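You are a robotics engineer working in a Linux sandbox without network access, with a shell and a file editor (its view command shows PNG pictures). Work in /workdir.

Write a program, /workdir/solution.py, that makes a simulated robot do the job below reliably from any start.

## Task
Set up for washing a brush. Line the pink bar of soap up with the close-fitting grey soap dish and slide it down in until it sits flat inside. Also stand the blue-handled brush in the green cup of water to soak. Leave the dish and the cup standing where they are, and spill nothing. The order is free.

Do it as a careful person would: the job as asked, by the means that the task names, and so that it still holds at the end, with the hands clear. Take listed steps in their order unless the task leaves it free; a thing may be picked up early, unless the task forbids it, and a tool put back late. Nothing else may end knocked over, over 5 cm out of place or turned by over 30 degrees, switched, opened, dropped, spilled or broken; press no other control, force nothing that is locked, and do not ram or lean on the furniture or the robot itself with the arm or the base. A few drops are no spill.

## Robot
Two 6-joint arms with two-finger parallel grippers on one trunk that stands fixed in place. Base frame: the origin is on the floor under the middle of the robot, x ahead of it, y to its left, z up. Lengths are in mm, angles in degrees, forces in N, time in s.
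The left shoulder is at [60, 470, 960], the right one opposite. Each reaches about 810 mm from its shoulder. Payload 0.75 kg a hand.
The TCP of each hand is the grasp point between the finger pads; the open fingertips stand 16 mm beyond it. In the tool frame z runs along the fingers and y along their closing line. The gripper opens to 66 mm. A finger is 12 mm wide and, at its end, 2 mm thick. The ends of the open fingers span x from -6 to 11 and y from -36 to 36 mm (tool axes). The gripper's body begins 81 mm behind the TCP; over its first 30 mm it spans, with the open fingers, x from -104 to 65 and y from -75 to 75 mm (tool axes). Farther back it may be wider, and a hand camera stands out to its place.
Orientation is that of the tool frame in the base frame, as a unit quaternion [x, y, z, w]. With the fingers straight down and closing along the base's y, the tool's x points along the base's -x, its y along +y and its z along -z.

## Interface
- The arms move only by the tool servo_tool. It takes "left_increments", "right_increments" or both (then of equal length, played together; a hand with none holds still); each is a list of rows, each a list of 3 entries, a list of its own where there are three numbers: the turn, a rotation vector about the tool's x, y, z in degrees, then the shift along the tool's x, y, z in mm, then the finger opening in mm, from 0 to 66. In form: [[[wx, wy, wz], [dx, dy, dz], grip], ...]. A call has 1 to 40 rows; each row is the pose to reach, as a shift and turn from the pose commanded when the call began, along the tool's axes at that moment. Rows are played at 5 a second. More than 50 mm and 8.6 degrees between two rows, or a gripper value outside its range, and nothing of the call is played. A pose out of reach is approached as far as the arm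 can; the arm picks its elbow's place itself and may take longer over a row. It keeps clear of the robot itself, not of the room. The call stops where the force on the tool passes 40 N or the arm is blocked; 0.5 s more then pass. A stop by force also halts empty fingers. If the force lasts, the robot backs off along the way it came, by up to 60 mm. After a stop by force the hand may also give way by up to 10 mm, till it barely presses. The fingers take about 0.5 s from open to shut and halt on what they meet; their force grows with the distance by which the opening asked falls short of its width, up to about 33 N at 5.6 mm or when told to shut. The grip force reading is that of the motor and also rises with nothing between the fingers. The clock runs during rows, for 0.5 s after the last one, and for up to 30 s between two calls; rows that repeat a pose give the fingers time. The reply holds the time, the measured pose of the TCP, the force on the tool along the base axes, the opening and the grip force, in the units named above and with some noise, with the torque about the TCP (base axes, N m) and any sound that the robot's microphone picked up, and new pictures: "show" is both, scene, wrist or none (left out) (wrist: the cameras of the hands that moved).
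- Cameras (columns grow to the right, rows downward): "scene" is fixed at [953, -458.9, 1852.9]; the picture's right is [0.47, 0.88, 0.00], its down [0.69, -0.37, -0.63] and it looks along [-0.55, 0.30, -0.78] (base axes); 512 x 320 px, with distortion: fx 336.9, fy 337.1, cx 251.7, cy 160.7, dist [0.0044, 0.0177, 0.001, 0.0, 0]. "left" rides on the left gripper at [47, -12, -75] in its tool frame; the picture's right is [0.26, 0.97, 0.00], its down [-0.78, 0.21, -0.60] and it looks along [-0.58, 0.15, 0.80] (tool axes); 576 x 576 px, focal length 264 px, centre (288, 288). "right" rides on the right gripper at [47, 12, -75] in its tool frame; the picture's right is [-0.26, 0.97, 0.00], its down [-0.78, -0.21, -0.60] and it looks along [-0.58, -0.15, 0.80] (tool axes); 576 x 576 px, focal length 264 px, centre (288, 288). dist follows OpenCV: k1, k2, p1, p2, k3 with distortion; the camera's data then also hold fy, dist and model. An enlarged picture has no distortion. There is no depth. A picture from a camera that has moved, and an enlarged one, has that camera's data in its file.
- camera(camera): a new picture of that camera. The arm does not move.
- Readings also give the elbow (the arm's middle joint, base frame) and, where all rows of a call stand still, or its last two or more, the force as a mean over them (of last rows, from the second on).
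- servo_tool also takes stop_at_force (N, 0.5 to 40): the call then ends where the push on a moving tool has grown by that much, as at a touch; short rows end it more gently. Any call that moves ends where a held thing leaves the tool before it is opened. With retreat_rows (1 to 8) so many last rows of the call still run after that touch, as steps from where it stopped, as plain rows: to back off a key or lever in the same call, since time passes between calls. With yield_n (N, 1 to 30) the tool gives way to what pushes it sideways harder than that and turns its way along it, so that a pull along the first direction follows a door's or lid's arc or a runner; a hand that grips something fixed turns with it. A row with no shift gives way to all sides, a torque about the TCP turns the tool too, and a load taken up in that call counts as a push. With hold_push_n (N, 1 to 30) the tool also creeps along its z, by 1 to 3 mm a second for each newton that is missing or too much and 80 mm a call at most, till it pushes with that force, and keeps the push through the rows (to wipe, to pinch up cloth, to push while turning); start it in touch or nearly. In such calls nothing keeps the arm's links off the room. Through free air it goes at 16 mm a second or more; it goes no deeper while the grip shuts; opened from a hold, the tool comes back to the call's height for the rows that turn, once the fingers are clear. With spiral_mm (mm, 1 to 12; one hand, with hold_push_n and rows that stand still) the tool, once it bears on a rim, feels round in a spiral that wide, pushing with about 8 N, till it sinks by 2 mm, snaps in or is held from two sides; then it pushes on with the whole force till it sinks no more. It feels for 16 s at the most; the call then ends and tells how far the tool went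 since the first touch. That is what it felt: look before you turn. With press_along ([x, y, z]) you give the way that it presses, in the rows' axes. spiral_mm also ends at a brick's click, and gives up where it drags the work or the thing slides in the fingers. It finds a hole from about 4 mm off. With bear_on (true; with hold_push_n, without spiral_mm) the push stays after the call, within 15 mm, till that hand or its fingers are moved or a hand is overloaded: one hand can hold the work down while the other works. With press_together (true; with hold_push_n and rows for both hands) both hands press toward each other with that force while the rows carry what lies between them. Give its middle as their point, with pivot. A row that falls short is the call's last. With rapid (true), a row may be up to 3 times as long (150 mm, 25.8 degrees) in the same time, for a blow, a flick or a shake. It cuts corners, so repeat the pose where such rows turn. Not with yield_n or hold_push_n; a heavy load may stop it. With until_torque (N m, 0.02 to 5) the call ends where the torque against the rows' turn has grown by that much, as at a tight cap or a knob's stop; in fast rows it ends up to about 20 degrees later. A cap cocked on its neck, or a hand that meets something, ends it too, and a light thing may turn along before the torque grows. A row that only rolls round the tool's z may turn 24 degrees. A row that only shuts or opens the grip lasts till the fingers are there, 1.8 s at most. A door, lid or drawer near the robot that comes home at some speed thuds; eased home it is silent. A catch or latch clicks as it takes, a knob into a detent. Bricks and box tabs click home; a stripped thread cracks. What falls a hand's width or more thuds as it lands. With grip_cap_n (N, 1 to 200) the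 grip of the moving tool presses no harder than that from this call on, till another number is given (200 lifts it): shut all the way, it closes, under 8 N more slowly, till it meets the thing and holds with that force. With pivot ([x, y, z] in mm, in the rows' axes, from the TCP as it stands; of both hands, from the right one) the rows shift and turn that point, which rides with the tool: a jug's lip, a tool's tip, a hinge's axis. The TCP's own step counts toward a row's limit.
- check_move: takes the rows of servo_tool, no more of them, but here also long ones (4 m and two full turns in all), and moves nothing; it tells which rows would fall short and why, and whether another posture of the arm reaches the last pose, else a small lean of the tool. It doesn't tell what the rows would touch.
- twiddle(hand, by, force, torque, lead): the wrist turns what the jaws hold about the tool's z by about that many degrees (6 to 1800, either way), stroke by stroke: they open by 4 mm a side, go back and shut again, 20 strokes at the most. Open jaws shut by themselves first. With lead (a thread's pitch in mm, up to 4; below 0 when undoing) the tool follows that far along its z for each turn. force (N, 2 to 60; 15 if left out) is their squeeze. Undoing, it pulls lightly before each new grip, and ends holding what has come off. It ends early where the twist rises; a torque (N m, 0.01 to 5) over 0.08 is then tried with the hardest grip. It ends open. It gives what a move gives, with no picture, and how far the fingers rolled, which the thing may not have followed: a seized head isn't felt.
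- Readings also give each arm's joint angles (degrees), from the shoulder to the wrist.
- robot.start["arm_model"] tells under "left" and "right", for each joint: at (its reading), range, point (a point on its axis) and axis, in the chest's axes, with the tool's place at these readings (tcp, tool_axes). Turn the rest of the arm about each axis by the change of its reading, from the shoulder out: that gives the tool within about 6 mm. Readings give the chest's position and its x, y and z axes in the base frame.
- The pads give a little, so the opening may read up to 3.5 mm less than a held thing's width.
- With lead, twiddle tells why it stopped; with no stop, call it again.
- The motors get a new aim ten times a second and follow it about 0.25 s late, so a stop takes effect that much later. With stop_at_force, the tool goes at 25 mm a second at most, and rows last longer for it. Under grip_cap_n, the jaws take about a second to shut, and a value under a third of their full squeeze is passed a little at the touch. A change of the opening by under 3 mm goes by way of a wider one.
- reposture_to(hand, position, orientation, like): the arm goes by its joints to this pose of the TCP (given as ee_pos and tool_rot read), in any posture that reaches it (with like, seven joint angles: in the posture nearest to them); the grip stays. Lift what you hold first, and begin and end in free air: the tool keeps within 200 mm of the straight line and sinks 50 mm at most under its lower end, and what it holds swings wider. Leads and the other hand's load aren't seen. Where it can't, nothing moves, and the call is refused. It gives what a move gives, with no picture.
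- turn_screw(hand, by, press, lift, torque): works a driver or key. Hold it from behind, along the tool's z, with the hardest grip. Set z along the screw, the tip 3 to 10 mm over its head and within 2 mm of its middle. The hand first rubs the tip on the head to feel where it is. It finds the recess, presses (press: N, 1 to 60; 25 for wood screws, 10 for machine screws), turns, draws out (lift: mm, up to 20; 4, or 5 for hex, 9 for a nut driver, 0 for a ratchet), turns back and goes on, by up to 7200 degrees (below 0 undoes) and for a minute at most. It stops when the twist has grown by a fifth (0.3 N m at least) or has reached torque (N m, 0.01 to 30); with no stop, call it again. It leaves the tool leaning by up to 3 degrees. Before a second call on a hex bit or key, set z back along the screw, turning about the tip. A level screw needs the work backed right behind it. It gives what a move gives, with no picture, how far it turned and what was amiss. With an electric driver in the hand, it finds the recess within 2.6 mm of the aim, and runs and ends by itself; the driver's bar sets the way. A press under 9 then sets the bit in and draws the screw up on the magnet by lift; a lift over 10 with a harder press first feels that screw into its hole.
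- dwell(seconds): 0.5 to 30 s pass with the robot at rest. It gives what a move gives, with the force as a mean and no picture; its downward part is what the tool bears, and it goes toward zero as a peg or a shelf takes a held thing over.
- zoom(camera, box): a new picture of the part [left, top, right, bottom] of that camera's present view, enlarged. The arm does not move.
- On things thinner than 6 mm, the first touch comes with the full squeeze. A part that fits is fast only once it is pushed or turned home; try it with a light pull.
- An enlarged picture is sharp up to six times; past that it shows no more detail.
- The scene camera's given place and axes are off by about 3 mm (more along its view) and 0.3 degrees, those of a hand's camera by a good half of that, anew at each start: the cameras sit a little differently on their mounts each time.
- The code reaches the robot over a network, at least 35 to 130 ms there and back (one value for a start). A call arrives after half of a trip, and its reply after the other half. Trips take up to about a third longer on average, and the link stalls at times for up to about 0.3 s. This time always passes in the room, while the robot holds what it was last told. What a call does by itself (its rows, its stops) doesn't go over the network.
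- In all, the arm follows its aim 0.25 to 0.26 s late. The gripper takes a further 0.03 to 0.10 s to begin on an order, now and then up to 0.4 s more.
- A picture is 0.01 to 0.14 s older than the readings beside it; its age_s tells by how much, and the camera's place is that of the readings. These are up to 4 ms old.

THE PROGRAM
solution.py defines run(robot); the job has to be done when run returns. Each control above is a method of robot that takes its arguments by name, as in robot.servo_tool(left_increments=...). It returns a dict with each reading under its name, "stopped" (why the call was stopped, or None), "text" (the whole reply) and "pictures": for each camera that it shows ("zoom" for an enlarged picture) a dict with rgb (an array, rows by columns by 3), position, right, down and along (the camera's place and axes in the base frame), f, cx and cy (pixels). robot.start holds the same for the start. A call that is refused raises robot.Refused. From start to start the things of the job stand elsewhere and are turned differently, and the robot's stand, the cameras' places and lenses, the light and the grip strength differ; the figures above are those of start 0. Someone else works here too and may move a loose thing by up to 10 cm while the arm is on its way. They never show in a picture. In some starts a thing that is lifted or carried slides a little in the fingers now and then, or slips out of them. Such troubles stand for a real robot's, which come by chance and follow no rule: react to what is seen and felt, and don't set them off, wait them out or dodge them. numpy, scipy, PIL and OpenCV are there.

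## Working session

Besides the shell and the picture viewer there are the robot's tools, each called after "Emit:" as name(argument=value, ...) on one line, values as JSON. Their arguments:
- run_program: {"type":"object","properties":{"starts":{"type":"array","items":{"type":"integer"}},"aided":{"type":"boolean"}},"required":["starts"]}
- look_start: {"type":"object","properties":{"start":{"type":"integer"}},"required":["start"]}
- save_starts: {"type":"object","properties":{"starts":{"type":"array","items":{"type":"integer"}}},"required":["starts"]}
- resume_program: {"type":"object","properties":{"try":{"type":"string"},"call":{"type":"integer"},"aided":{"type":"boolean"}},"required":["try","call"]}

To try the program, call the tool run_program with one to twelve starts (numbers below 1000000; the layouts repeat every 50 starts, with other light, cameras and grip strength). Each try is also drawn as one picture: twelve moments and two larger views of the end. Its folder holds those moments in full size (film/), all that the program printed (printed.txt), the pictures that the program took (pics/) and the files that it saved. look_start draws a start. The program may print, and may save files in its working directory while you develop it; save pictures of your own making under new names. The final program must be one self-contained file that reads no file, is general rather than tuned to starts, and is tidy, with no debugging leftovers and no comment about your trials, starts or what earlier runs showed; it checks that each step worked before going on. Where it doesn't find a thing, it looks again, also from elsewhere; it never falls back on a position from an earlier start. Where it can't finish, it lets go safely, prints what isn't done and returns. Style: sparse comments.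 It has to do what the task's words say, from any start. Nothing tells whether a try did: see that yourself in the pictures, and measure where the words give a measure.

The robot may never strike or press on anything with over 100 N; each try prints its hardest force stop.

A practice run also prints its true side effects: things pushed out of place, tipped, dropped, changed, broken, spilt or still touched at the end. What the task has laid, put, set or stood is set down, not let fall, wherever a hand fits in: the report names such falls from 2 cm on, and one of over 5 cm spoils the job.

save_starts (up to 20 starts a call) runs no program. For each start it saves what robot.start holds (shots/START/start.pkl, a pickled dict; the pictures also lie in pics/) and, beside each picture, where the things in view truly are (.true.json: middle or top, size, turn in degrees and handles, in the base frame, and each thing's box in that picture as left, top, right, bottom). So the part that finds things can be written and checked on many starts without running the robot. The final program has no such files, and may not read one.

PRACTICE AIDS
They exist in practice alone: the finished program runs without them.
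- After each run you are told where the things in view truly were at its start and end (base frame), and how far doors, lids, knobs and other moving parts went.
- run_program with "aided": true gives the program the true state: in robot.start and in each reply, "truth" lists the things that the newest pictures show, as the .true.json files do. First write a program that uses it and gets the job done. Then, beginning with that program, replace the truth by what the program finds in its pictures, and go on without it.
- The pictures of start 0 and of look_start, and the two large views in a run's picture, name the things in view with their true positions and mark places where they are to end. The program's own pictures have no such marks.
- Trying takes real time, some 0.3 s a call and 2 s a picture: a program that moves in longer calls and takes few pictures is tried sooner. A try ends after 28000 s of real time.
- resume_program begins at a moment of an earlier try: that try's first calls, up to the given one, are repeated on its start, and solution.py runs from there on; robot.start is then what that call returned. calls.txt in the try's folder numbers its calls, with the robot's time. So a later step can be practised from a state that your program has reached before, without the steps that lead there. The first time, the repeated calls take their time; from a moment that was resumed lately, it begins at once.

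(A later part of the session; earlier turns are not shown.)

```bash
cd /workdir && cat src/a_geom.py src/b_view.py src/c_things.py
```

```text
"""Lay the bar of soap in its dish and stand the blue brush in the cup of water.

Enlarged scene pictures give a map of the paint marks on the table. Matching a hand's
picture to that map tells where the hand truly is; fitting outlines tells where the things are.
Lengths are in mm, angles in degrees, poses are 4 x 4 matrices in the base frame.
"""
from functools import cached_property
from itertools import product

import cv2
import numpy as np
from scipy.spatial.transform import Rotation

TABLE = 860.0
UP = np.array([0.0, 0.0, 1.0])
norm, inv = np.linalg.norm, np.linalg.inv


class Setback(Exception):
    """A step did not work and has to be tried afresh."""


# ---------------------------------------------------------------- geometry

def turn(axis, degrees):
    a = np.radians(degrees)
    i, j = {"x": (1, 2), "y": (2, 0), "z": (0, 1)}[axis]
    T = np.broadcast_to(np.eye(4), np.shape(a) + (4, 4)).copy()
    T[..., i, i] = T[..., j, j] = np.cos(a)
    T[..., j, i], T[..., i, j] = np.sin(a), -np.sin(a)
    return T


def shift(*xyz):
    p = np.asarray(xyz[0] if len(xyz) == 1 else xyz, float)
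    T = np.broadcast_to(np.eye(4), p.shape[:-1] + (4, 4)).copy()
    T[..., :3, 3] = p
    return T


def carry(T, points):
    return points @ np.swapaxes(T[..., :3, :3], -1, -2) + T[..., None, :3, 3]


def nudge(T, change):
    """Turn T about its own origin by change[:3] and shift it by change[3:], in base axes."""
    change = np.asarray(change, float)
    turned = Rotation.from_rotvec(change[..., :3].reshape(-1, 3), degrees=True).as_matrix()
    out = shift(T[..., :3, 3] + change[..., 3:])
    out[..., :3, :3] = turned.reshape(change.shape[:-1] + (3, 3)) @ T[..., :3, :3]
    return out


def change_between(A, B):
    turned = Rotation.from_matrix(B[:3, :3] @ A[:3, :3].T).as_rotvec(degrees=True)
    return np.r_[turned, B[:3, 3] - A[:3, 3]]


def angle(a, b):
    cos = (a * b).sum(-1) / (norm(a, axis=-1) * norm(b, axis=-1))
    return np.degrees(np.arccos(np.clip(cos, -1, 1)))


def heading(v):
    return np.degrees(np.arctan2(v[..., 1], v[..., 0]))


def rounded_box(a, b, radius, z):
    t = (np.arange(48) + 0.5) * np.pi / 24
    return np.column_stack([(a - radius) * np.sign(np.cos(t)) + radius * np.cos(t),
                            (b - radius) * np.sign(np.sin(t)) + radius * np.sin(t), 0 * t + z])


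def robust_fit(misses, leeway, start=None, scale=1.5):
    """Parameters, zero give or take `leeway`, that make the misses small, and how sure they are."""
    y = np.zeros(len(leeway)) if start is None else start / np.maximum(leeway, 1e-9)
    for _ in range(5):
        x = y * leeway
        r = misses(x)
        J = np.column_stack([(misses(x + step) - r) * 100 * give if give else 0 * r
                             for step, give in zip(np.eye(len(x)) / 100, leeway)])
        weighted = J.T / (1 + (r / scale) ** 2)
        spread = inv(weighted @ J + np.eye(len(x)))
        y = spread @ weighted @ (J @ y - r)
    return y * leeway, np.sqrt(np.diag(spread)) * leeway


# ---------------------------------------------------------------- pictures

def blur(image, sigma):
    return cv2.GaussianBlur(image, (0, 0), sigma)


def sample(image, uv):
    uv = np.clip(uv, -10, 1e4).astype(np.float32)
    if uv.ndim == 2:
        return sample(image, uv[None])[0]
    return cv2.remap(image, uv[..., 0], uv[..., 1], cv2.INTER_LINEAR, borderValue=0)


def morph(mask, operation, size):
    disc = cv2.getStructuringElement(cv2.MORPH_ELLIPSE, (size, size))
    return cv2.morphologyEx(mask.astype(np.uint8), operation, disc)


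def peak_offset(before, at, after):
    return np.clip(0.5 * (before - after) / np.minimum(before - 2 * at + after, -1e-9), -1, 1)


class View:
    """A picture with its camera's pose; `hidden` marks the pixels that the hand covers."""

    def __init__(self, picture):
        self.rgb = picture["rgb"].astype(np.float32)
        self.pose = shift(picture["position"])
        axes = np.column_stack([picture["right"], picture["down"], picture["along"]])
        self.pose[:3, :3] = Rotation.from_matrix(axes).as_matrix()
        self.focal = np.array([picture["f"], picture.get("fy", picture["f"])])
        self.centre = np.array([picture["cx"], picture["cy"]]) - 0.5
        self.dist = picture.get("dist")
        self.size = np.array(self.rgb.shape[1::-1])
        self.hidden = np.zeros(self.rgb.shape[:2], np.uint8)

    def project(self, points):
        d = (points - self.pose[:3, 3]) @ self.pose[:3, :3]
        x, y = np.moveaxis(d[..., :2] / np.maximum(d[..., 2:], 1.0), -1, 0)
        if self.dist is not None:
            k1, k2, p1, p2, k3 = self.dist
            r = np.minimum(x * x + y * y, 2)
            gain = 1 + r * (k1 + r * (k2 + r * k3))
            x, y = (x * gain + 2 * p1 * x * y + p2 * (r + 2 * x * x),
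                    y * gain + 2 * p2 * x * y + p1 * (r + 2 * y * y))
        return np.stack([x, y], -1) * self.focal + self.centre

    def on_plane(self, uv, z):
        n = (np.asarray(uv, float) - self.centre) / self.focal
        if self.dist is not None:
            n = cv2.undistortPoints(n.reshape(-1, 1, 2), np.eye(3), np.array(self.dist, float)).reshape(n.shape)
        d = np.concatenate([n, np.ones_like(n[..., :1])], -1) @ self.pose[:3, :3].T
        return self.pose[:3, 3] + d * (z - self.pose[2, 3]) / np.minimum(d[..., 2:], -1e-3)

    def mm_per_pixel(self, points):
        return np.maximum((points - self.pose[:3, 3]) @ self.pose[:3, 2], 1.0) / self.focal[0]

    def shows(self, uv):
        inside = ((uv > 2) & (uv < self.size - 3)).all(-1)
        return inside & (sample(self.hidden, uv) == 0)

    def fill(self, points):
        mask = np.zeros_like(self.hidden)
        hull = cv2.convexHull(np.clip(self.project(points), -3000, 3000).round().astype(np.int32))
        return cv2.fillConvexPoly(mask, hull, 1)

    def hide(self, points):
        self.hidden |= morph(self.fill(points), cv2.MORPH_DILATE, 7)

    @cached_property
    def tone(self):
        """Red, green and blue as shares of the white table's."""
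        pixels = self.rgb.reshape(-1, 3)[::7]
        level = pixels.min(1)
        white = np.median(pixels[level >= 0.8 * np.percentile(level, 97)], 0)
        return cv2.split((blur(self.rgb, 0.8) + 2) / (white + 2))

    @cached_property
    def table(self):
        """The pixels within the table's outline."""
        bright = morph(np.minimum.reduce(self.tone) > 0.7, cv2.MORPH_OPEN, 5)
        count, labels, stats, _ = cv2.connectedComponentsWithStats(bright)
        mask = np.zeros_like(bright)
        if count > 1:
            areas = np.r_[0, stats[1:, cv2.CC_STAT_AREA]]
            points = cv2.findNonZero((areas > 0.1 * areas.max())[labels].astype(np.uint8))
            cv2.fillConvexPoly(mask, cv2.convexHull(points), 1)
        return mask


# ---------------------------------------------------------------- things

# How far a thing may differ from a guess: turns about, then shifts along, its own axes.
LYING = np.array([0, 0, 60, 60, 60, 0.0])
LOOSE = np.array([12, 12, 60, 60, 60, 10.0])
GRIPPED = np.array([0, 25, 6, 25, 5, 10.0])


def outline(view, points, count=100):
    """Evenly spaced points of a convex body's outline, as weights on `points`, with normals."""
    uv = view.project(points)
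    a = cv2.convexHull(uv.astype(np.float32), returnPoints=False)[:, 0]
    b = np.roll(a, -1)
    lengths = norm(uv[b] - uv[a], axis=1) + 1e-9
    run = np.r_[0, np.cumsum(lengths)]
    at = (np.arange(count) + 0.5) * run[-1] / count
    k = np.searchsorted(run, at) - 1
    a, b = a[k], b[k]
    depth = view.mm_per_pixel(points)
    t = (at - run[k]) / lengths[k]
    t = t * depth[a] / (t * depth[a] + (1 - t) * depth[b])
    weights = np.zeros((count, len(points)))
    weights[np.arange(count), a] = 1 - t
    weights[np.arange(count), b] += t
    normals = (uv[b] - uv[a])[:, ::-1] * [1, -1] / lengths[k, None]
    return weights, normals * np.sign(((uv[a] - uv[a].mean(0)) * normals).sum())


def find_edges(image, uv, normals, reach):
    """Where `image` falls most steeply along each normal, and by how much."""
    steps = np.arange(-np.ceil(reach) - 2, np.ceil(reach) + 2.1, 0.5)
    profile = sample(image, uv[:, None] + steps[:, None] * normals[:, None])
    fall, steps = profile[:, :-4] - profile[:, 4:], steps[2:-2]
    k = 1 + (fall * np.exp(-0.4 * (steps / reach) ** 2))[:, 1:-1].argmax(1)
    i = np.arange(len(uv))
    offset = steps[k] + 0.5 * peak_offset(fall[i, k - 1], fall[i, k], fall[i, k + 1])
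    return uv + offset[:, None] * normals, fall[i, k]


class Thing:
    """A thing known by its colour and convex outline; `pose` is where it was last seen."""
    yaws = (0, 45, 90, 135)
    uncoloured, firm = 0.45, 0.65

    def __init__(self, holder=None):
        self.pose = None
        self.holder = holder
        self.tries = 0

    def reliable(self, points):
        return np.ones(len(points), bool)

    def distance(self, points):
        low, high, corner = self.bounds
        beyond = np.abs(carry(inv(self.pose), points) - np.add(low, high) / 2) - np.subtract(high, low) / 2
        side = norm(np.maximum(beyond[..., :2] + corner, 0), axis=-1) - corner
        top = beyond[..., 2]
        return np.hypot(np.maximum(side, 0), np.maximum(top, 0)) + np.minimum(np.maximum(side, top), 0)

    def fit(self, views, guess, leeway=LYING, reaches=(10, 6, 3, 2, 1.5)):
        """Move `guess` onto the edges in the views.

        Each view's edges may bleed outward a little. Returns the pose, the share of its visible
        outline that lies on edges, and the share visible.
        """
        images = [self.contrast(*view.tone) for view in views]

        def posed(x):
            return guess @ nudge(np.eye(4), x[:6])

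        def misses(x):
            T = posed(x)
            return np.concatenate([(((view.project(carry(T, local)) - edge) * normal).sum(1) + bleed) / slack
                                   for (view, local, edge, normal, slack), bleed in zip(found, x[6:])])

        x = np.zeros(6 + len(views))
        for reach in reaches:
            found, visible = [], 0
            for view, image in zip(views, images):
                weights, normals = outline(view, carry(posed(x), self.points))
                local = weights @ self.points
                points = carry(posed(x), local)
                uv, scale = view.project(points), view.mm_per_pixel(points)
                edges, strength = find_edges(image, uv, normals, np.clip(reach / np.median(scale), 2.5, 40))
                seen = view.shows(uv) & self.reliable(local)
                good = seen & view.shows(edges) & (strength > 0.03)
                visible += seen.sum()
                found.append((view, local[good], edges[good], normals[good],
                              np.maximum(0.6, 0.4 / scale[good]) * max(1, reach / 2.5)))
            if sum(len(item[1]) for item in found) < 12:
                return guess, 0.0, visible / 100
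            x = robust_fit(misses, np.r_[leeway / 6, [0.2] * len(views)], x)[0]
        return posed(x), (np.abs(misses(x)) < 2.5).sum() / visible, visible / 100

    def coloured_share(self, view, T):
        inside = (view.fill(carry(T, self.points)) > 0) & (view.hidden == 0)
        return self.colour(*(channel[inside] for channel in view.tone)).mean() if inside.sum() > 20 else 0.0

    def blobs(self, view):
        """Patches of the thing's colour and of about its size, as points at its height."""
        on_table = morph(view.table, cv2.MORPH_DILATE, self.overhang) > view.hidden
        mask = morph(morph(self.colour(*view.tone) & on_table, cv2.MORPH_CLOSE, 5), cv2.MORPH_OPEN, self.grain)
        found = []
        for contour in cv2.findContours(mask, cv2.RETR_EXTERNAL, cv2.CHAIN_APPROX_NONE)[0]:
            points = view.on_plane(contour[:, 0], TABLE + self.height)
            area = cv2.contourArea(cv2.convexHull(points[:, :2].astype(np.float32)))
            middle = (points.max(0) + points.min(0)) / 2
            if 0.15 < area / self.area < 5 and 150 < middle[0] < 800 and abs(middle[1]) < 700:
                found.append((abs(np.log(area / self.area)), middle, points))
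        return [item[1:] for item in sorted(found, key=lambda item: item[0])]

    def guesses(self, middle, points):
        return [shift(middle[0], middle[1], TABLE + self.rest) @ turn("z", yaw) for yaw in self.yaws]

    def merit(self, view, T, support):
        return min(support, self.coloured_share(view, T) + self.uncoloured)

    def detect(self, view):
        """Poses at which the thing may be resting on the table, each with its merit."""
        found = []
        for blob in self.blobs(view)[:3]:
            tried = []
            for guess in self.guesses(*blob):
                T, support, visible = self.fit([view], guess, reaches=(16, 10, 5, 2.5, 1.5))
                tried.append((self.merit(view, T, support) * min(1, visible / 0.35), T))
            found.append(max(tried, key=lambda item: item[0]))
        return found


class Dish(Thing):
    """Origin on the table, x along its length. Its foot merges with its shadow, so only the rim counts."""
    name, height, rest, area, grain, overhang = "dish", 20, 0, 11000, 7, 1
    points = np.vstack([rounded_box(61, 43.8, 22, 23.6), rounded_box(49, 31.5, 14, 0)])
    bounds = (-62, -45, 0), (62, 45, 24), 22
    firm = 0.45

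    def reliable(self, points):
        return points[:, 2] > 22

    @staticmethod
    def contrast(r, g, b):
        return -(r + g + b) / 6

    @staticmethod
    def colour(r, g, b):
        return (g > 0.13) & (g < 0.68) & (np.abs(r - g) < 0.16 * g) & (np.abs(b - g) < 0.25 * g)


class Cup(Thing):
    """Origin on the table."""
    name, height, rest, area, grain, overhang = "cup", 50, 0, 8000, 3, 41
    points = np.vstack([rounded_box(36.7, 36.7, 36.7, 99.5), rounded_box(28, 28, 28, 0)])
    bounds = (-37, -37, 0), (37, 37, 100), 37
    yaws = (0,)

    def fit(self, views, guess, leeway=LYING, **options):
        return super().fit(views, guess, leeway * [1, 1, 0, 1, 1, 1], **options)

    @staticmethod
    def contrast(r, g, b):
        return np.clip((g - (r + b) / 2) / (g + 0.1), 0, 0.3) - 0.3 * r

    @staticmethod
    def colour(r, g, b):
        return (g > 1.25 * r) & (g > 1.2 * b) & (g > 0.06)


FLIPS, TILTS = np.array(list(product((0, 180), range(-40, 51, 5)))).T


def pinches(dip):
    """Tool poses that close across a thing's y, with the fingertips `dip` below its origin."""
    tips = shift(np.outer(5.2 * np.abs(np.sin(np.radians(TILTS))) - dip, UP))
    return turn("z", FLIPS) @ tips @ turn("y", 180 - TILTS) @ shift(-3, 0, -16)


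class Soap(Thing):
    """Origin at its middle, x along its length."""
    name, height, rest, area, grain, overhang = "soap", 15, 15, 5000, 3, 15
    points = np.vstack([rounded_box(21.7 + 22.4 * r, 22.4 * r, 21.2 * r, z * side) * [1, 1.232, 1]
                        for r, z in ((1, 3), (0.96, 7.2), (0.89, 10.2), (0.78, 12.5), (0.64, 14.3), (0.45, 15.4))
                        for side in (-1, 1)])
    hull = np.vstack([rounded_box(43, 27, 22, z)[::3] for z in (-15, 15)])
    bounds = (-43, -28, -15), (43, 28, 15), 20
    uncoloured = 0.2
    grasps, grasp_strain = pinches(12), ((TILTS + 5) / 24) ** 2
    widths, opening, parting = (45, 62), 66, 61
    stages = (33, 20, 9)

    @staticmethod
    def contrast(r, g, b):
        return np.clip(2 * (r - g) / (r + g + 1), 0, 0.25)

    @staticmethod
    def colour(r, g, b):
        return (r > 1.13 * g) & (r < 2.3 * g) & (b > 0.95 * g) & (b < 1.05 * r) & (r > 0.3)

    def homes(self):
        return self.holder.pose @ shift(0, 0, 24) @ turn("z", np.array([0, 180]))

    def is_home(self):
        T = inv(self.holder.pose) @ self.pose
        return norm(T[:2, 3]) < 7 and T[2, 3] < 29 and abs(T[1, 0]) < 0.14 and angle(T[:3, 2], UP) < 9


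class Brush(Thing):
    """Origin on its axis where it is gripped, x toward the bristles. The outline is that of the handle."""
    name, height, rest, area, grain, overhang = "brush", 7, 6.5, 1900, 1, 15
    END, NECK, TIP = -73, 84, 139
    points = np.array([[x, r * np.cos(t), 0.84 * r * np.sin(t)]
                       for x, r in ((END, 1.5), (END + 2, 2.8), (-30, 5), (0, 6.5), (30, 7.3), (NECK, 5.8))
                       for t in np.arange(16) * np.pi / 8])
    head = np.array([[x, y, 0.0] for x in range(100, 136, 5) for y in (-8, -4, 0, 4, 8)])
    hull = np.array([[x, side * (13 if x > 90 else 5), 0.0] for x in np.linspace(END, TIP, 15) for side in (-1, 1)])
    bounds = (END, -10, -7), (TIP, 10, 7), 5
    uncoloured = 0.35
    grasps, grasp_strain = pinches(6.5), np.where(FLIPS, 2 + ((TILTS + 10) / 24) ** 2, ((TILTS - 12) / 24) ** 2)
    widths, opening, parting = (6, 18), 34, 44
    stages = (135, 105, 55, 20)

    def fit(self, views, guess, leeway=LYING, **options):
        return super().fit(views, guess, leeway * [0, 1, 1, 1, 1, 1], **options)

    @staticmethod
    def contrast(r, g, b):
        return np.clip((b - r) / (b + r + 0.1), 0, 0.4) * 0.5 - 0.25 * r

    @staticmethod
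    def colour(r, g, b):
        return (b > 1.45 * r) & (b > 1.3 * g) & (r < 0.55) & (b > 0.12)

    def guesses(self, middle, points):
        centre = points.mean(0)
        along = np.linalg.svd(points - centre, full_matrices=False)[2][0]
        found = []
        for way in (along, -along):
            s = (points - centre) @ way
            for origin in {round((s.min() - self.END) / 12) * 12, round((s.max() - self.NECK) / 12) * 12}:
                x, y, _ = centre + origin * way
                found.append(shift(x, y, TABLE + self.rest) @ turn("z", heading(way)))
        return found

    def merit(self, view, T, support):
        uv = view.project(carry(T, self.head))
        uv = uv[view.shows(uv)]
        headless = 0.0
        if len(uv):
            r, g, b = (sample(channel, uv) for channel in view.tone)
            headless = ((r > 0.75) & (b < 1.07 * r)).mean()
        return super().merit(view, T, support) - 0.4 * headless

    def homes(self):
        """Bristles on the cup's floor, the handle leaning across to the rim."""
        return (self.holder.pose @ turn("z", np.arange(0, 360, 10)) @ shift(11, 0, 7) @ turn("y", 72)
                @ shift(-self.TIP, 0, 0))

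    def is_home(self):
        T = inv(self.holder.pose) @ self.pose
        down = T[:3, 0]
        if down[2] > -0.7:
            return False
        at_rim = T[:3, 3] + down * (100 - T[2, 3]) / down[2]
        return norm(at_rim[:2]) < 42 and T[2, 3] + self.TIP * down[2] < 35
```

```bash
cd /workdir && cat src/d_map.py src/e_arm.py
```

```text
# ---------------------------------------------------------------- the table as a map

def specks(view, grid):
    """The fine marks on the bare table as seen from straight above, and where they are valid."""
    solid = morph(np.minimum.reduce(view.tone) < 0.55, cv2.MORPH_OPEN, 5)
    solid |= morph(Soap.colour(*view.tone), cv2.MORPH_OPEN, 21)
    solid = morph(solid, cv2.MORPH_CLOSE, 15) | view.hidden | (1 - view.table)
    uv = view.project(grid)
    du, dv = np.gradient(uv, axis=0), np.gradient(uv, axis=1)
    area = np.abs(du[..., 0] * dv[..., 1] - du[..., 1] * dv[..., 0])
    sharp = area > 0.4 * np.maximum(norm(du, axis=-1), norm(dv, axis=-1))
    valid = (sharp & (sample(1 - morph(solid, cv2.MORPH_DILATE, 9), uv) > 0)).astype(np.float32)
    image = sample(np.log(blur(view.rgb, 0.6) + 8), uv) * valid[..., None]
    fine, wide = (blur(image, sigma) / (blur(valid, sigma)[..., None] + 1e-4) for sigma in (1, 5))
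    marks = (fine - wide) * valid[..., None]
    return np.tanh((2 * marks - marks.mean(2, keepdims=True)) / 0.06), valid


class TableMap:
    """The table's marks at 1 mm a pixel."""
    CORNER, SIZE, WINDOW = np.array([130, -720]), np.array([800, 1440]), 560
    LEEWAY = np.array([4, 4, 4, 10, 10, 8.0])

    def __init__(self):
        cells = np.moveaxis(np.indices(self.SIZE), 0, -1) + self.CORNER
        self.grid = np.dstack([cells, np.full(self.SIZE, TABLE)])
        self.total = np.zeros(self.grid.shape, np.float32)
        self.weight = np.zeros(self.SIZE, np.float32)

    def window(self, middle):
        i, j = np.clip(middle[:2] - self.CORNER - self.WINDOW / 2, 0, self.SIZE - self.WINDOW).astype(int)
        return np.s_[i:i + self.WINDOW, j:j + self.WINDOW]

    def add(self, view):
        window = self.window(view.on_plane(view.size / 2, TABLE))
        marks, valid = specks(view, self.grid[window])
        weight = valid * blur(valid, 3) ** 4
        self.total[window] += marks * weight[..., None]
        self.weight[window] += weight

    def room(self, points):
        """How far the points lie inside the bare part of the table."""
        depth = cv2.distanceTransform(morph(self.weight > 0, cv2.MORPH_CLOSE, 11), cv2.DIST_L2, 3)
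        return sample(depth, (points[..., :2] - self.CORNER)[..., ::-1])

    def matches(self, view, window, search, half, least):
        """Pixels of the view, the map's points that look like them, and the likeness."""
        grid = self.grid[window]
        marks, valid = specks(view, grid)
        valid = morph(valid, cv2.MORPH_ERODE, 7)
        corners = cv2.cornerMinEigenVal(marks.mean(2) + (marks[..., 0] - marks[..., 2]) / 2, 9, 3) * valid
        peaks = np.argwhere((corners == cv2.dilate(corners, np.ones((17, 17)))) & (corners > 2e-3))
        pad, side = search + half, 2 * half + 1
        border = (pad, pad), (pad, pad), (0, 0)
        marks = np.pad(marks * valid[..., None], border)
        known = np.pad(self.total[window] / (self.weight[window][..., None] + 1e-6), border)
        energy = cv2.boxFilter((known * known).sum(2), -1, (side, side), normalize=False)[half:, half:]
        found = []
        for i, j in peaks[np.argsort(-corners[tuple(peaks.T)])][:120]:
            patch = marks[i + search:i + search + side, j + search:j + search + side]
            score = cv2.matchTemplate(known[i:i + 2 * pad + 1, j:j + 2 * pad + 1], patch, cv2.TM_CCORR)
            score /= np.sqrt((energy[i:i + 2 * search + 1, j:j + 2 * search + 1] + 2) * (patch * patch).sum())
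            u, v = np.unravel_index(score.argmax(), score.shape)
            if score[u, v] > least and min(u, v) > 0 and max(u, v) < 2 * search:
                moved = [u + peak_offset(*score[u - 1:u + 2, v]), v + peak_offset(*score[u, v - 1:v + 2])]
                found.append([*view.project(grid[i, j]), *(grid[i, j, :2] + moved - search), score[u, v]])
        found = np.reshape(found, (-1, 5))
        return found[:, :2], found[:, 2:4], found[:, 4]

    def locate(self, view, tool, mount):
        """The tool's true pose from the picture of its camera, or None if the picture doesn't tell."""
        ahead = view.on_plane(view.size * [0.5, 0.3], TABLE) - view.pose[:3, 3]
        window = self.window(view.pose[:3, 3] + ahead * min(1, 250 / norm(ahead[:2])))

        def misses(x):
            view.pose = nudge(tool, x) @ mount
            return (view.on_plane(pixels, TABLE)[:, :2] - points).ravel() * 2

        pixels, points, likeness = self.matches(view, window, 50, 20, 0.3)
        if len(pixels) < 4:
            return None
        r = misses(np.zeros(6)).reshape(-1, 2) / 3
        J = np.stack([misses(step).reshape(-1, 2) / 3 - r for step in np.eye(6)], -1) * self.LEEWAY
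        trios = np.random.default_rng(0).integers(len(r), size=(1500, 3))
        A, b = J[trios].reshape(-1, 6, 6), r[trios].reshape(-1, 6, 1)
        At = np.swapaxes(A, 1, 2)
        y = -np.linalg.solve(At @ A + np.eye(6), At @ b)[..., 0]
        left = norm(r + np.einsum("nij,kj->kni", J, y), axis=-1)
        best = (np.exp(-(left / 2.3) ** 2) @ likeness - 0.05 * (y * y).sum(1)).argmax()
        pixels, points = pixels[left[best] < 3.3], points[left[best] < 3.3]
        x = robust_fit(misses, self.LEEWAY, y[best] * self.LEEWAY, scale=4)[0]
        for search, half in ((6, 12), (3, 9)):
            view.pose = nudge(tool, x) @ mount
            pixels, points, _ = self.matches(view, window, search, half, 0.55)
            if len(pixels) < 6:
                return None
            x, doubt = robust_fit(misses, self.LEEWAY, x)
        agreeing = (norm(misses(x).reshape(-1, 2), axis=1) < 2).sum()
        return nudge(tool, x) if agreeing >= 8 and doubt[3:].max() < 2 else None


# ---------------------------------------------------------------- arms

UPPER_ARM, FOREARM, HAND, REACH = np.array([59.55, 0, 300]), np.array([0, 0, 300.0]), 199.7, 592.0
JOINT_LIMITS = np.array([[-110, -80, 25, -165, 12, -172], [110, 68, 165, 165, 123, 172]])
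PARKED = np.array([0, -19.8, 90.7, 0, 109.1, 0])
RAIL = np.array([*product((-20, 22), np.linspace(-75, 75, 9), (-81, -97, -113)), *product((-20, 22), (-35, 35), [-135])])
BRACKET = np.array([[x, y, z] for x, z in ((-104, -93), (-83, -101), (-62, -110), (-118, -122), (-30, -120), (-85, -138))
                    for y in (-23, 0, 23)])
CAMERA = np.array(list(product((44, 64), (-22, 22), (-73, -92))))
BODY = np.vstack([RAIL, BRACKET, CAMERA])
# The open fingers' edges as the camera sees them, projected on the plane of the tips.
NEAR_FINGER = np.array([[4.4, 46.4], [8.9, 33], [-1.4, 33], [-19.4, 39.1]])
FAR_FINGER = np.array([[4.3, 51.4], [8.9, 33], [-1.4, 33], [-20.7, 46.1]])


def finger(gap, side):
    sections = (16, 5.2, 2), (4, 7.6, 7), (-9, 10.2, 12.5), (-29, 14.2, 22), (-48, 21, 38), (-78, 20, 40)
    return np.array([[3 + s * half, side * (gap / 2 + t * thick), z]
                     for z, half, thick in sections for s in (-1, 1) for t in (0, 1)])


class Arm:
    """`readings` and `aim` are joint angles as read and commanded; with `offsets` they become the true ones, `q`."""

    def __init__(self, robot, name):
        self.robot, self.name = robot, name
        self.side = 1 if name == "left" else -1
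        self.signs = np.array([-1, 1, 1, -1, 1, -1]) if name == "left" else np.ones(6)
        self.offsets, self.displacement, self.drift = np.zeros(6), np.zeros(3), np.zeros((2, 6))
        self.grip, self.load, self.grasp = 66.0, None, None
        self.read(robot.start)
        self.aim = self.readings - self.lag(self.q).mean(0)
        self.mount = self.calibrate(View(robot.start["pictures"][name]))

    def read(self, reply):
        self.readings = np.array(reply[self.name + "_joint angles"])[[0, 1, 3, 4, 5, 6]] * self.signs
        self.gap = reply[self.name + "_finger_gap"]

    @property
    def q(self):
        return self.readings + self.offsets

    @property
    def shoulder(self):
        return self.displacement + [60, 470 * self.side, 960]

    @property
    def pose(self):
        return self.frames(self.q)[2]

    def frames(self, q):
        q = np.moveaxis(q, -1, 0)
        elbow = shift(self.shoulder) @ turn("z", q[0]) @ turn("y", q[1]) @ shift(UPPER_ARM)
        wrist = elbow @ turn("y", q[2]) @ shift(FOREARM)
        return elbow, wrist, wrist @ turn("z", q[3]) @ turn("y", q[4]) @ turn("z", q[5]) @ shift(0, 0, HAND)

    def adjust_to(self, true):
        """Explain the tool's true pose by offsets of the joints and of the shoulder's place in the map."""
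        def misses(x):
            return 20 * change_between(shift(x[6:]) @ self.frames(self.q + x[:6])[2], true)

        x = robust_fit(misses, np.array([0.6, 0.6, 0.8, 2, 2, 2, 5, 5, 2]), scale=1e3)[0]
        self.offsets, self.displacement = self.offsets + x[:6], self.displacement + x[6:]

    def slack(self, q):
        """How far each joint is from its limits."""
        return np.minimum(q - self.offsets - JOINT_LIMITS[0], JOINT_LIMITS[1] + self.offsets - q)

    def bend_to(self, points, link):
        """The first three joint angles that bring the end of `link`, fixed to the forearm, to the points."""
        def pitch(v):
            return np.degrees(np.arctan2(v[..., 0], v[..., 2]))

        p = points - self.shoulder
        out = np.sqrt(np.maximum(p[..., 0] ** 2 + p[..., 1] ** 2 - link[..., 1] ** 2, 1))
        a, b = norm(UPPER_ARM), np.hypot(link[..., 0], link[..., 2])
        bend = np.degrees(np.arccos(np.clip((out ** 2 + p[..., 2] ** 2 - a * a - b * b) / (2 * a * b), -1, 1)))
        elbow = np.maximum(bend + pitch(UPPER_ARM) - pitch(link), 31)
        end = UPPER_ARM + (turn("y", elbow)[..., :3, :3] @ link[..., None])[..., 0]
        return np.stack([heading(p) - np.degrees(np.arctan2(link[..., 1], out)),
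                         np.degrees(np.arctan2(out, p[..., 2])) - pitch(end), elbow], -1)

    def solve(self, T):
        """Joint angles for tool poses, and how far the tool has to lean about its pads to reach them."""
        pads, length = T @ shift(0, 0, 10), HAND + 10
        out, z = pads[..., :3, 3] - self.shoulder, pads[..., :3, 2]
        far = norm(out, axis=-1)
        cos = (far * far + length * length - REACH * REACH) / (2 * far * length)
        lean = np.maximum(angle(out, z) - np.degrees(np.arccos(np.clip(cos, -1, 1))), 0)
        axis = np.cross(z, out)
        axis *= (lean / (norm(axis, axis=-1) + 1e-9))[..., None]
        wrist = nudge(pads, np.concatenate([axis, 0 * axis], -1)) @ shift(0, 0, -length)
        q = self.bend_to(wrist[..., :3, 3], FOREARM)
        M = turn("y", -q[..., 1] - q[..., 2]) @ turn("z", -q[..., 0]) @ wrist
        rest = np.stack([np.arctan2(M[..., 1, 2], M[..., 0, 2]), np.arccos(np.clip(M[..., 2, 2], -1, 1)),
                         np.arctan2(M[..., 2, 1], -M[..., 2, 0])], -1)
        return np.concatenate([q, np.degrees(rest)], -1), np.where(cos < 1, lean, 90)

    def joints_for(self, T):
        q, lean = self.solve(T)
        if lean > 35 or self.slack(q).min() < 0:
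            raise Setback("a pose is out of reach")
        return q

    def path(self, goal, rise=0.0, drop=0.0):
        """Joint angles along a way that rises, runs straight while the wrist turns, and drops to the goal."""
        a, b = self.frames(np.array([self.q, goal]))[2][:, :3, 3]
        t = np.linspace(0, 1, 61)[:, None]
        points = np.vstack([a + rise * UP * t[:-1:3], (a + rise * UP) * (1 - t) + (b + drop * UP) * t,
                            b + drop * UP * (1 - t[3::3])])
        wrist = self.q[3:] + np.r_[np.zeros(20), t[:, 0], np.ones(20)][:, None] * (goal - self.q)[3:]
        link = FOREARM + (turn("z", wrist[:, 0]) @ turn("y", wrist[:, 1]))[:, :3, 2] * HAND
        return np.hstack([self.bend_to(points, link), wrist])

    def lag(self, q):
        """Where friction and weight leave the joints, against their aim, after turning down and up."""
        _, wrist, tool = (norm(T[:2, 3] - self.shoulder[:2]) for T in self.frames(q))
        return self.drift + [[0.15, 0.4 + 0.003 * wrist + 0.0017 * tool, 0.95, 0.27, 0.27, 0.27],
                             [-0.15, 0.2, -0.15, -0.27, -0.27, -0.27]]

    def send(self, aims):
        base = inv(self.frames(self.aim)[2])
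        steps = [change_between(np.eye(4), base @ T) for T in self.frames(aims)[2]]
        rows = [[step[:3].tolist(), step[3:].tolist(), float(self.grip)] for step in steps]
        self.command(self.robot.servo_tool, aims[-1], **{self.name + "_increments": rows}, show="none")

    def command(self, control, aim, **arguments):
        try:
            reply = control(**arguments)
        except self.robot.Refused as refusal:
            raise Setback(f"a move was refused ({refusal})")
        self.read(reply)
        self.aim = aim
        if reply["stopped"]:
            self.drift[:] = 0
            self.aim = self.readings - self.lag(self.q).mean(0)
        if self.load and self.gap < self.load.widths[0]:
            self.load = None
            raise Setback("it slipped out")
        if reply["stopped"]:
            raise Setback(f"the arm stopped ({reply['stopped']})")

    def follow(self, path, step=25.0):
        """Run along joint angles, leading each joint by its lag."""
        aims, at, way = [self.aim], self.q, np.zeros(6, int)
        for q in path:
            moving = np.abs(q - at) > 0.06
            way = np.where(moving, q > at, way)
            at = np.where(moving, q, at)
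            aims.append(np.where(moving, q - self.offsets - self.lag(q)[way, range(6)], aims[-1]))
        aims, moved = np.array(aims), at != self.q
        poses = self.frames(aims)[2]
        strides = np.array([change_between(A, B) for A, B in zip(poses, poses[1:])])
        run = np.r_[0, np.cumsum(np.maximum(norm(strides[:, :3], axis=1) / 6.5, norm(strides[:, 3:], axis=1) / step))]
        marks = np.linspace(0, run[-1], int(run[-1]) + 2)
        last = marks[-1] - marks[-2]
        marks = np.r_[marks[1:-1], run[-1] - last * np.array([0.4, 0.1, 0, 0])]
        rows = np.column_stack([np.interp(marks, run, column) for column in aims.T])
        for part in np.array_split(rows, len(rows) // 25 + 1):
            self.send(part)
        surprise = self.readings - self.aim - self.lag(self.q)[way, range(6)]
        self.drift[way, range(6)] += 0.7 * np.clip(surprise, -0.8, 0.8) * moved

    def settle(self, goal, within, tries):
        for _ in range(tries):
            miss = change_between(self.pose, self.frames(goal)[2])
            if max(norm(miss[:3]), norm(miss[3:])) < within:
                break
            self.follow(self.path(goal))

    def move(self, T, step=12.0, tries=2):
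        """Go straight to the pose T nearby."""
        goal = self.joints_for(T)
        if np.abs(goal - self.q).max() > 60:
            raise Setback("the wrist would have to flip")
        self.follow(self.path(goal), step)
        self.settle(goal, 1.6, tries)

    def set_grip(self, grip):
        self.grip = grip
        self.send(np.tile(self.aim, (5, 1)))

    def reposture(self, aim):
        """Go by the joints, after which the aim is known exactly."""
        T = self.frames(aim)[2]
        self.drift[:] = 0
        self.command(self.robot.reposture_to, aim, hand=self.name, position=(T[:3, 3] - self.displacement).tolist(),
                     orientation=Rotation.from_matrix(T[:3, :3]).as_quat().tolist(),
                     like=np.insert(aim * self.signs, 2, 0).tolist())

    def links(self, q):
        """Points on the axis of the wrist and the forearm."""
        elbow, wrist, tool = self.frames(q)
        forearm = np.linspace(wrist[..., :3, 3], elbow[..., :3, 3], 6, axis=-2)
        return np.concatenate([carry(tool, np.array([[0, 0, -160.0]])), forearm], -2)

    def hide_in(self, view, beyond):
        """Mark the parts of this arm that lie in front of the point `beyond`."""
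        cube = np.array(list(product((-32, 32), repeat=3)))
        links = self.links(self.q)[:, None] + cube
        parts = [carry(self.pose, part) for part in (finger(self.gap, -1), finger(self.gap, 1), RAIL, BRACKET, CAMERA)]
        for part in parts + [np.vstack(links[:2]), np.vstack(links[1:])]:
            if view.mm_per_pixel(part.mean(0)) < view.mm_per_pixel(beyond):
                view.hide(part)

    def picture(self):
        view = View(self.robot.camera(camera=self.name)["pictures"][self.name])
        view.pose = self.pose @ self.mount
        for side in (-1, 1):
            for part in (finger(self.gap, side)[:16], finger(self.gap, side)[12:]):
                view.hide(carry(self.pose, part))
        return view

    def calibrate(self, view):
        """The camera's pose on the hand, from the open fingertips in its picture."""
        view.pose = inv(self.pose) @ view.pose
        view.pose[:3, 3] = 47.1, -12.5 * self.side, -75.9
        points, normals = [], []
        for corners, side in ((NEAR_FINGER, -self.side), (FAR_FINGER, self.side)):
            corners = np.column_stack([corners * [1, side], np.full(4, 15.5)])
            uv = view.project(corners)
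            for k in range(3):
                normal = (uv[k + 1] - uv[k])[::-1] * [1, -1]
                points += list(np.linspace(corners[k], corners[k + 1], 12)[2:-2])
                normals += [normal / norm(normal) * np.sign(normal @ (uv[k] - uv.mean(0)))] * 8
        points, normals = np.array(points), np.array(normals)

        def misses(x):
            return ((view.project(points - x) - edges) * normals).sum(1)

        x = np.zeros(3)
        for reach in (14, 4):
            edges = find_edges(-view.tone[1], view.project(points - x), normals, reach)[0]
            x = robust_fit(misses, np.ones(3), x, scale=reach / 4)[0]
        agreeing = (np.abs(misses(x)) < 1.5).mean()
        return shift(x) @ view.pose if agreeing > 0.7 and norm(x) < 9 else view.pose
```

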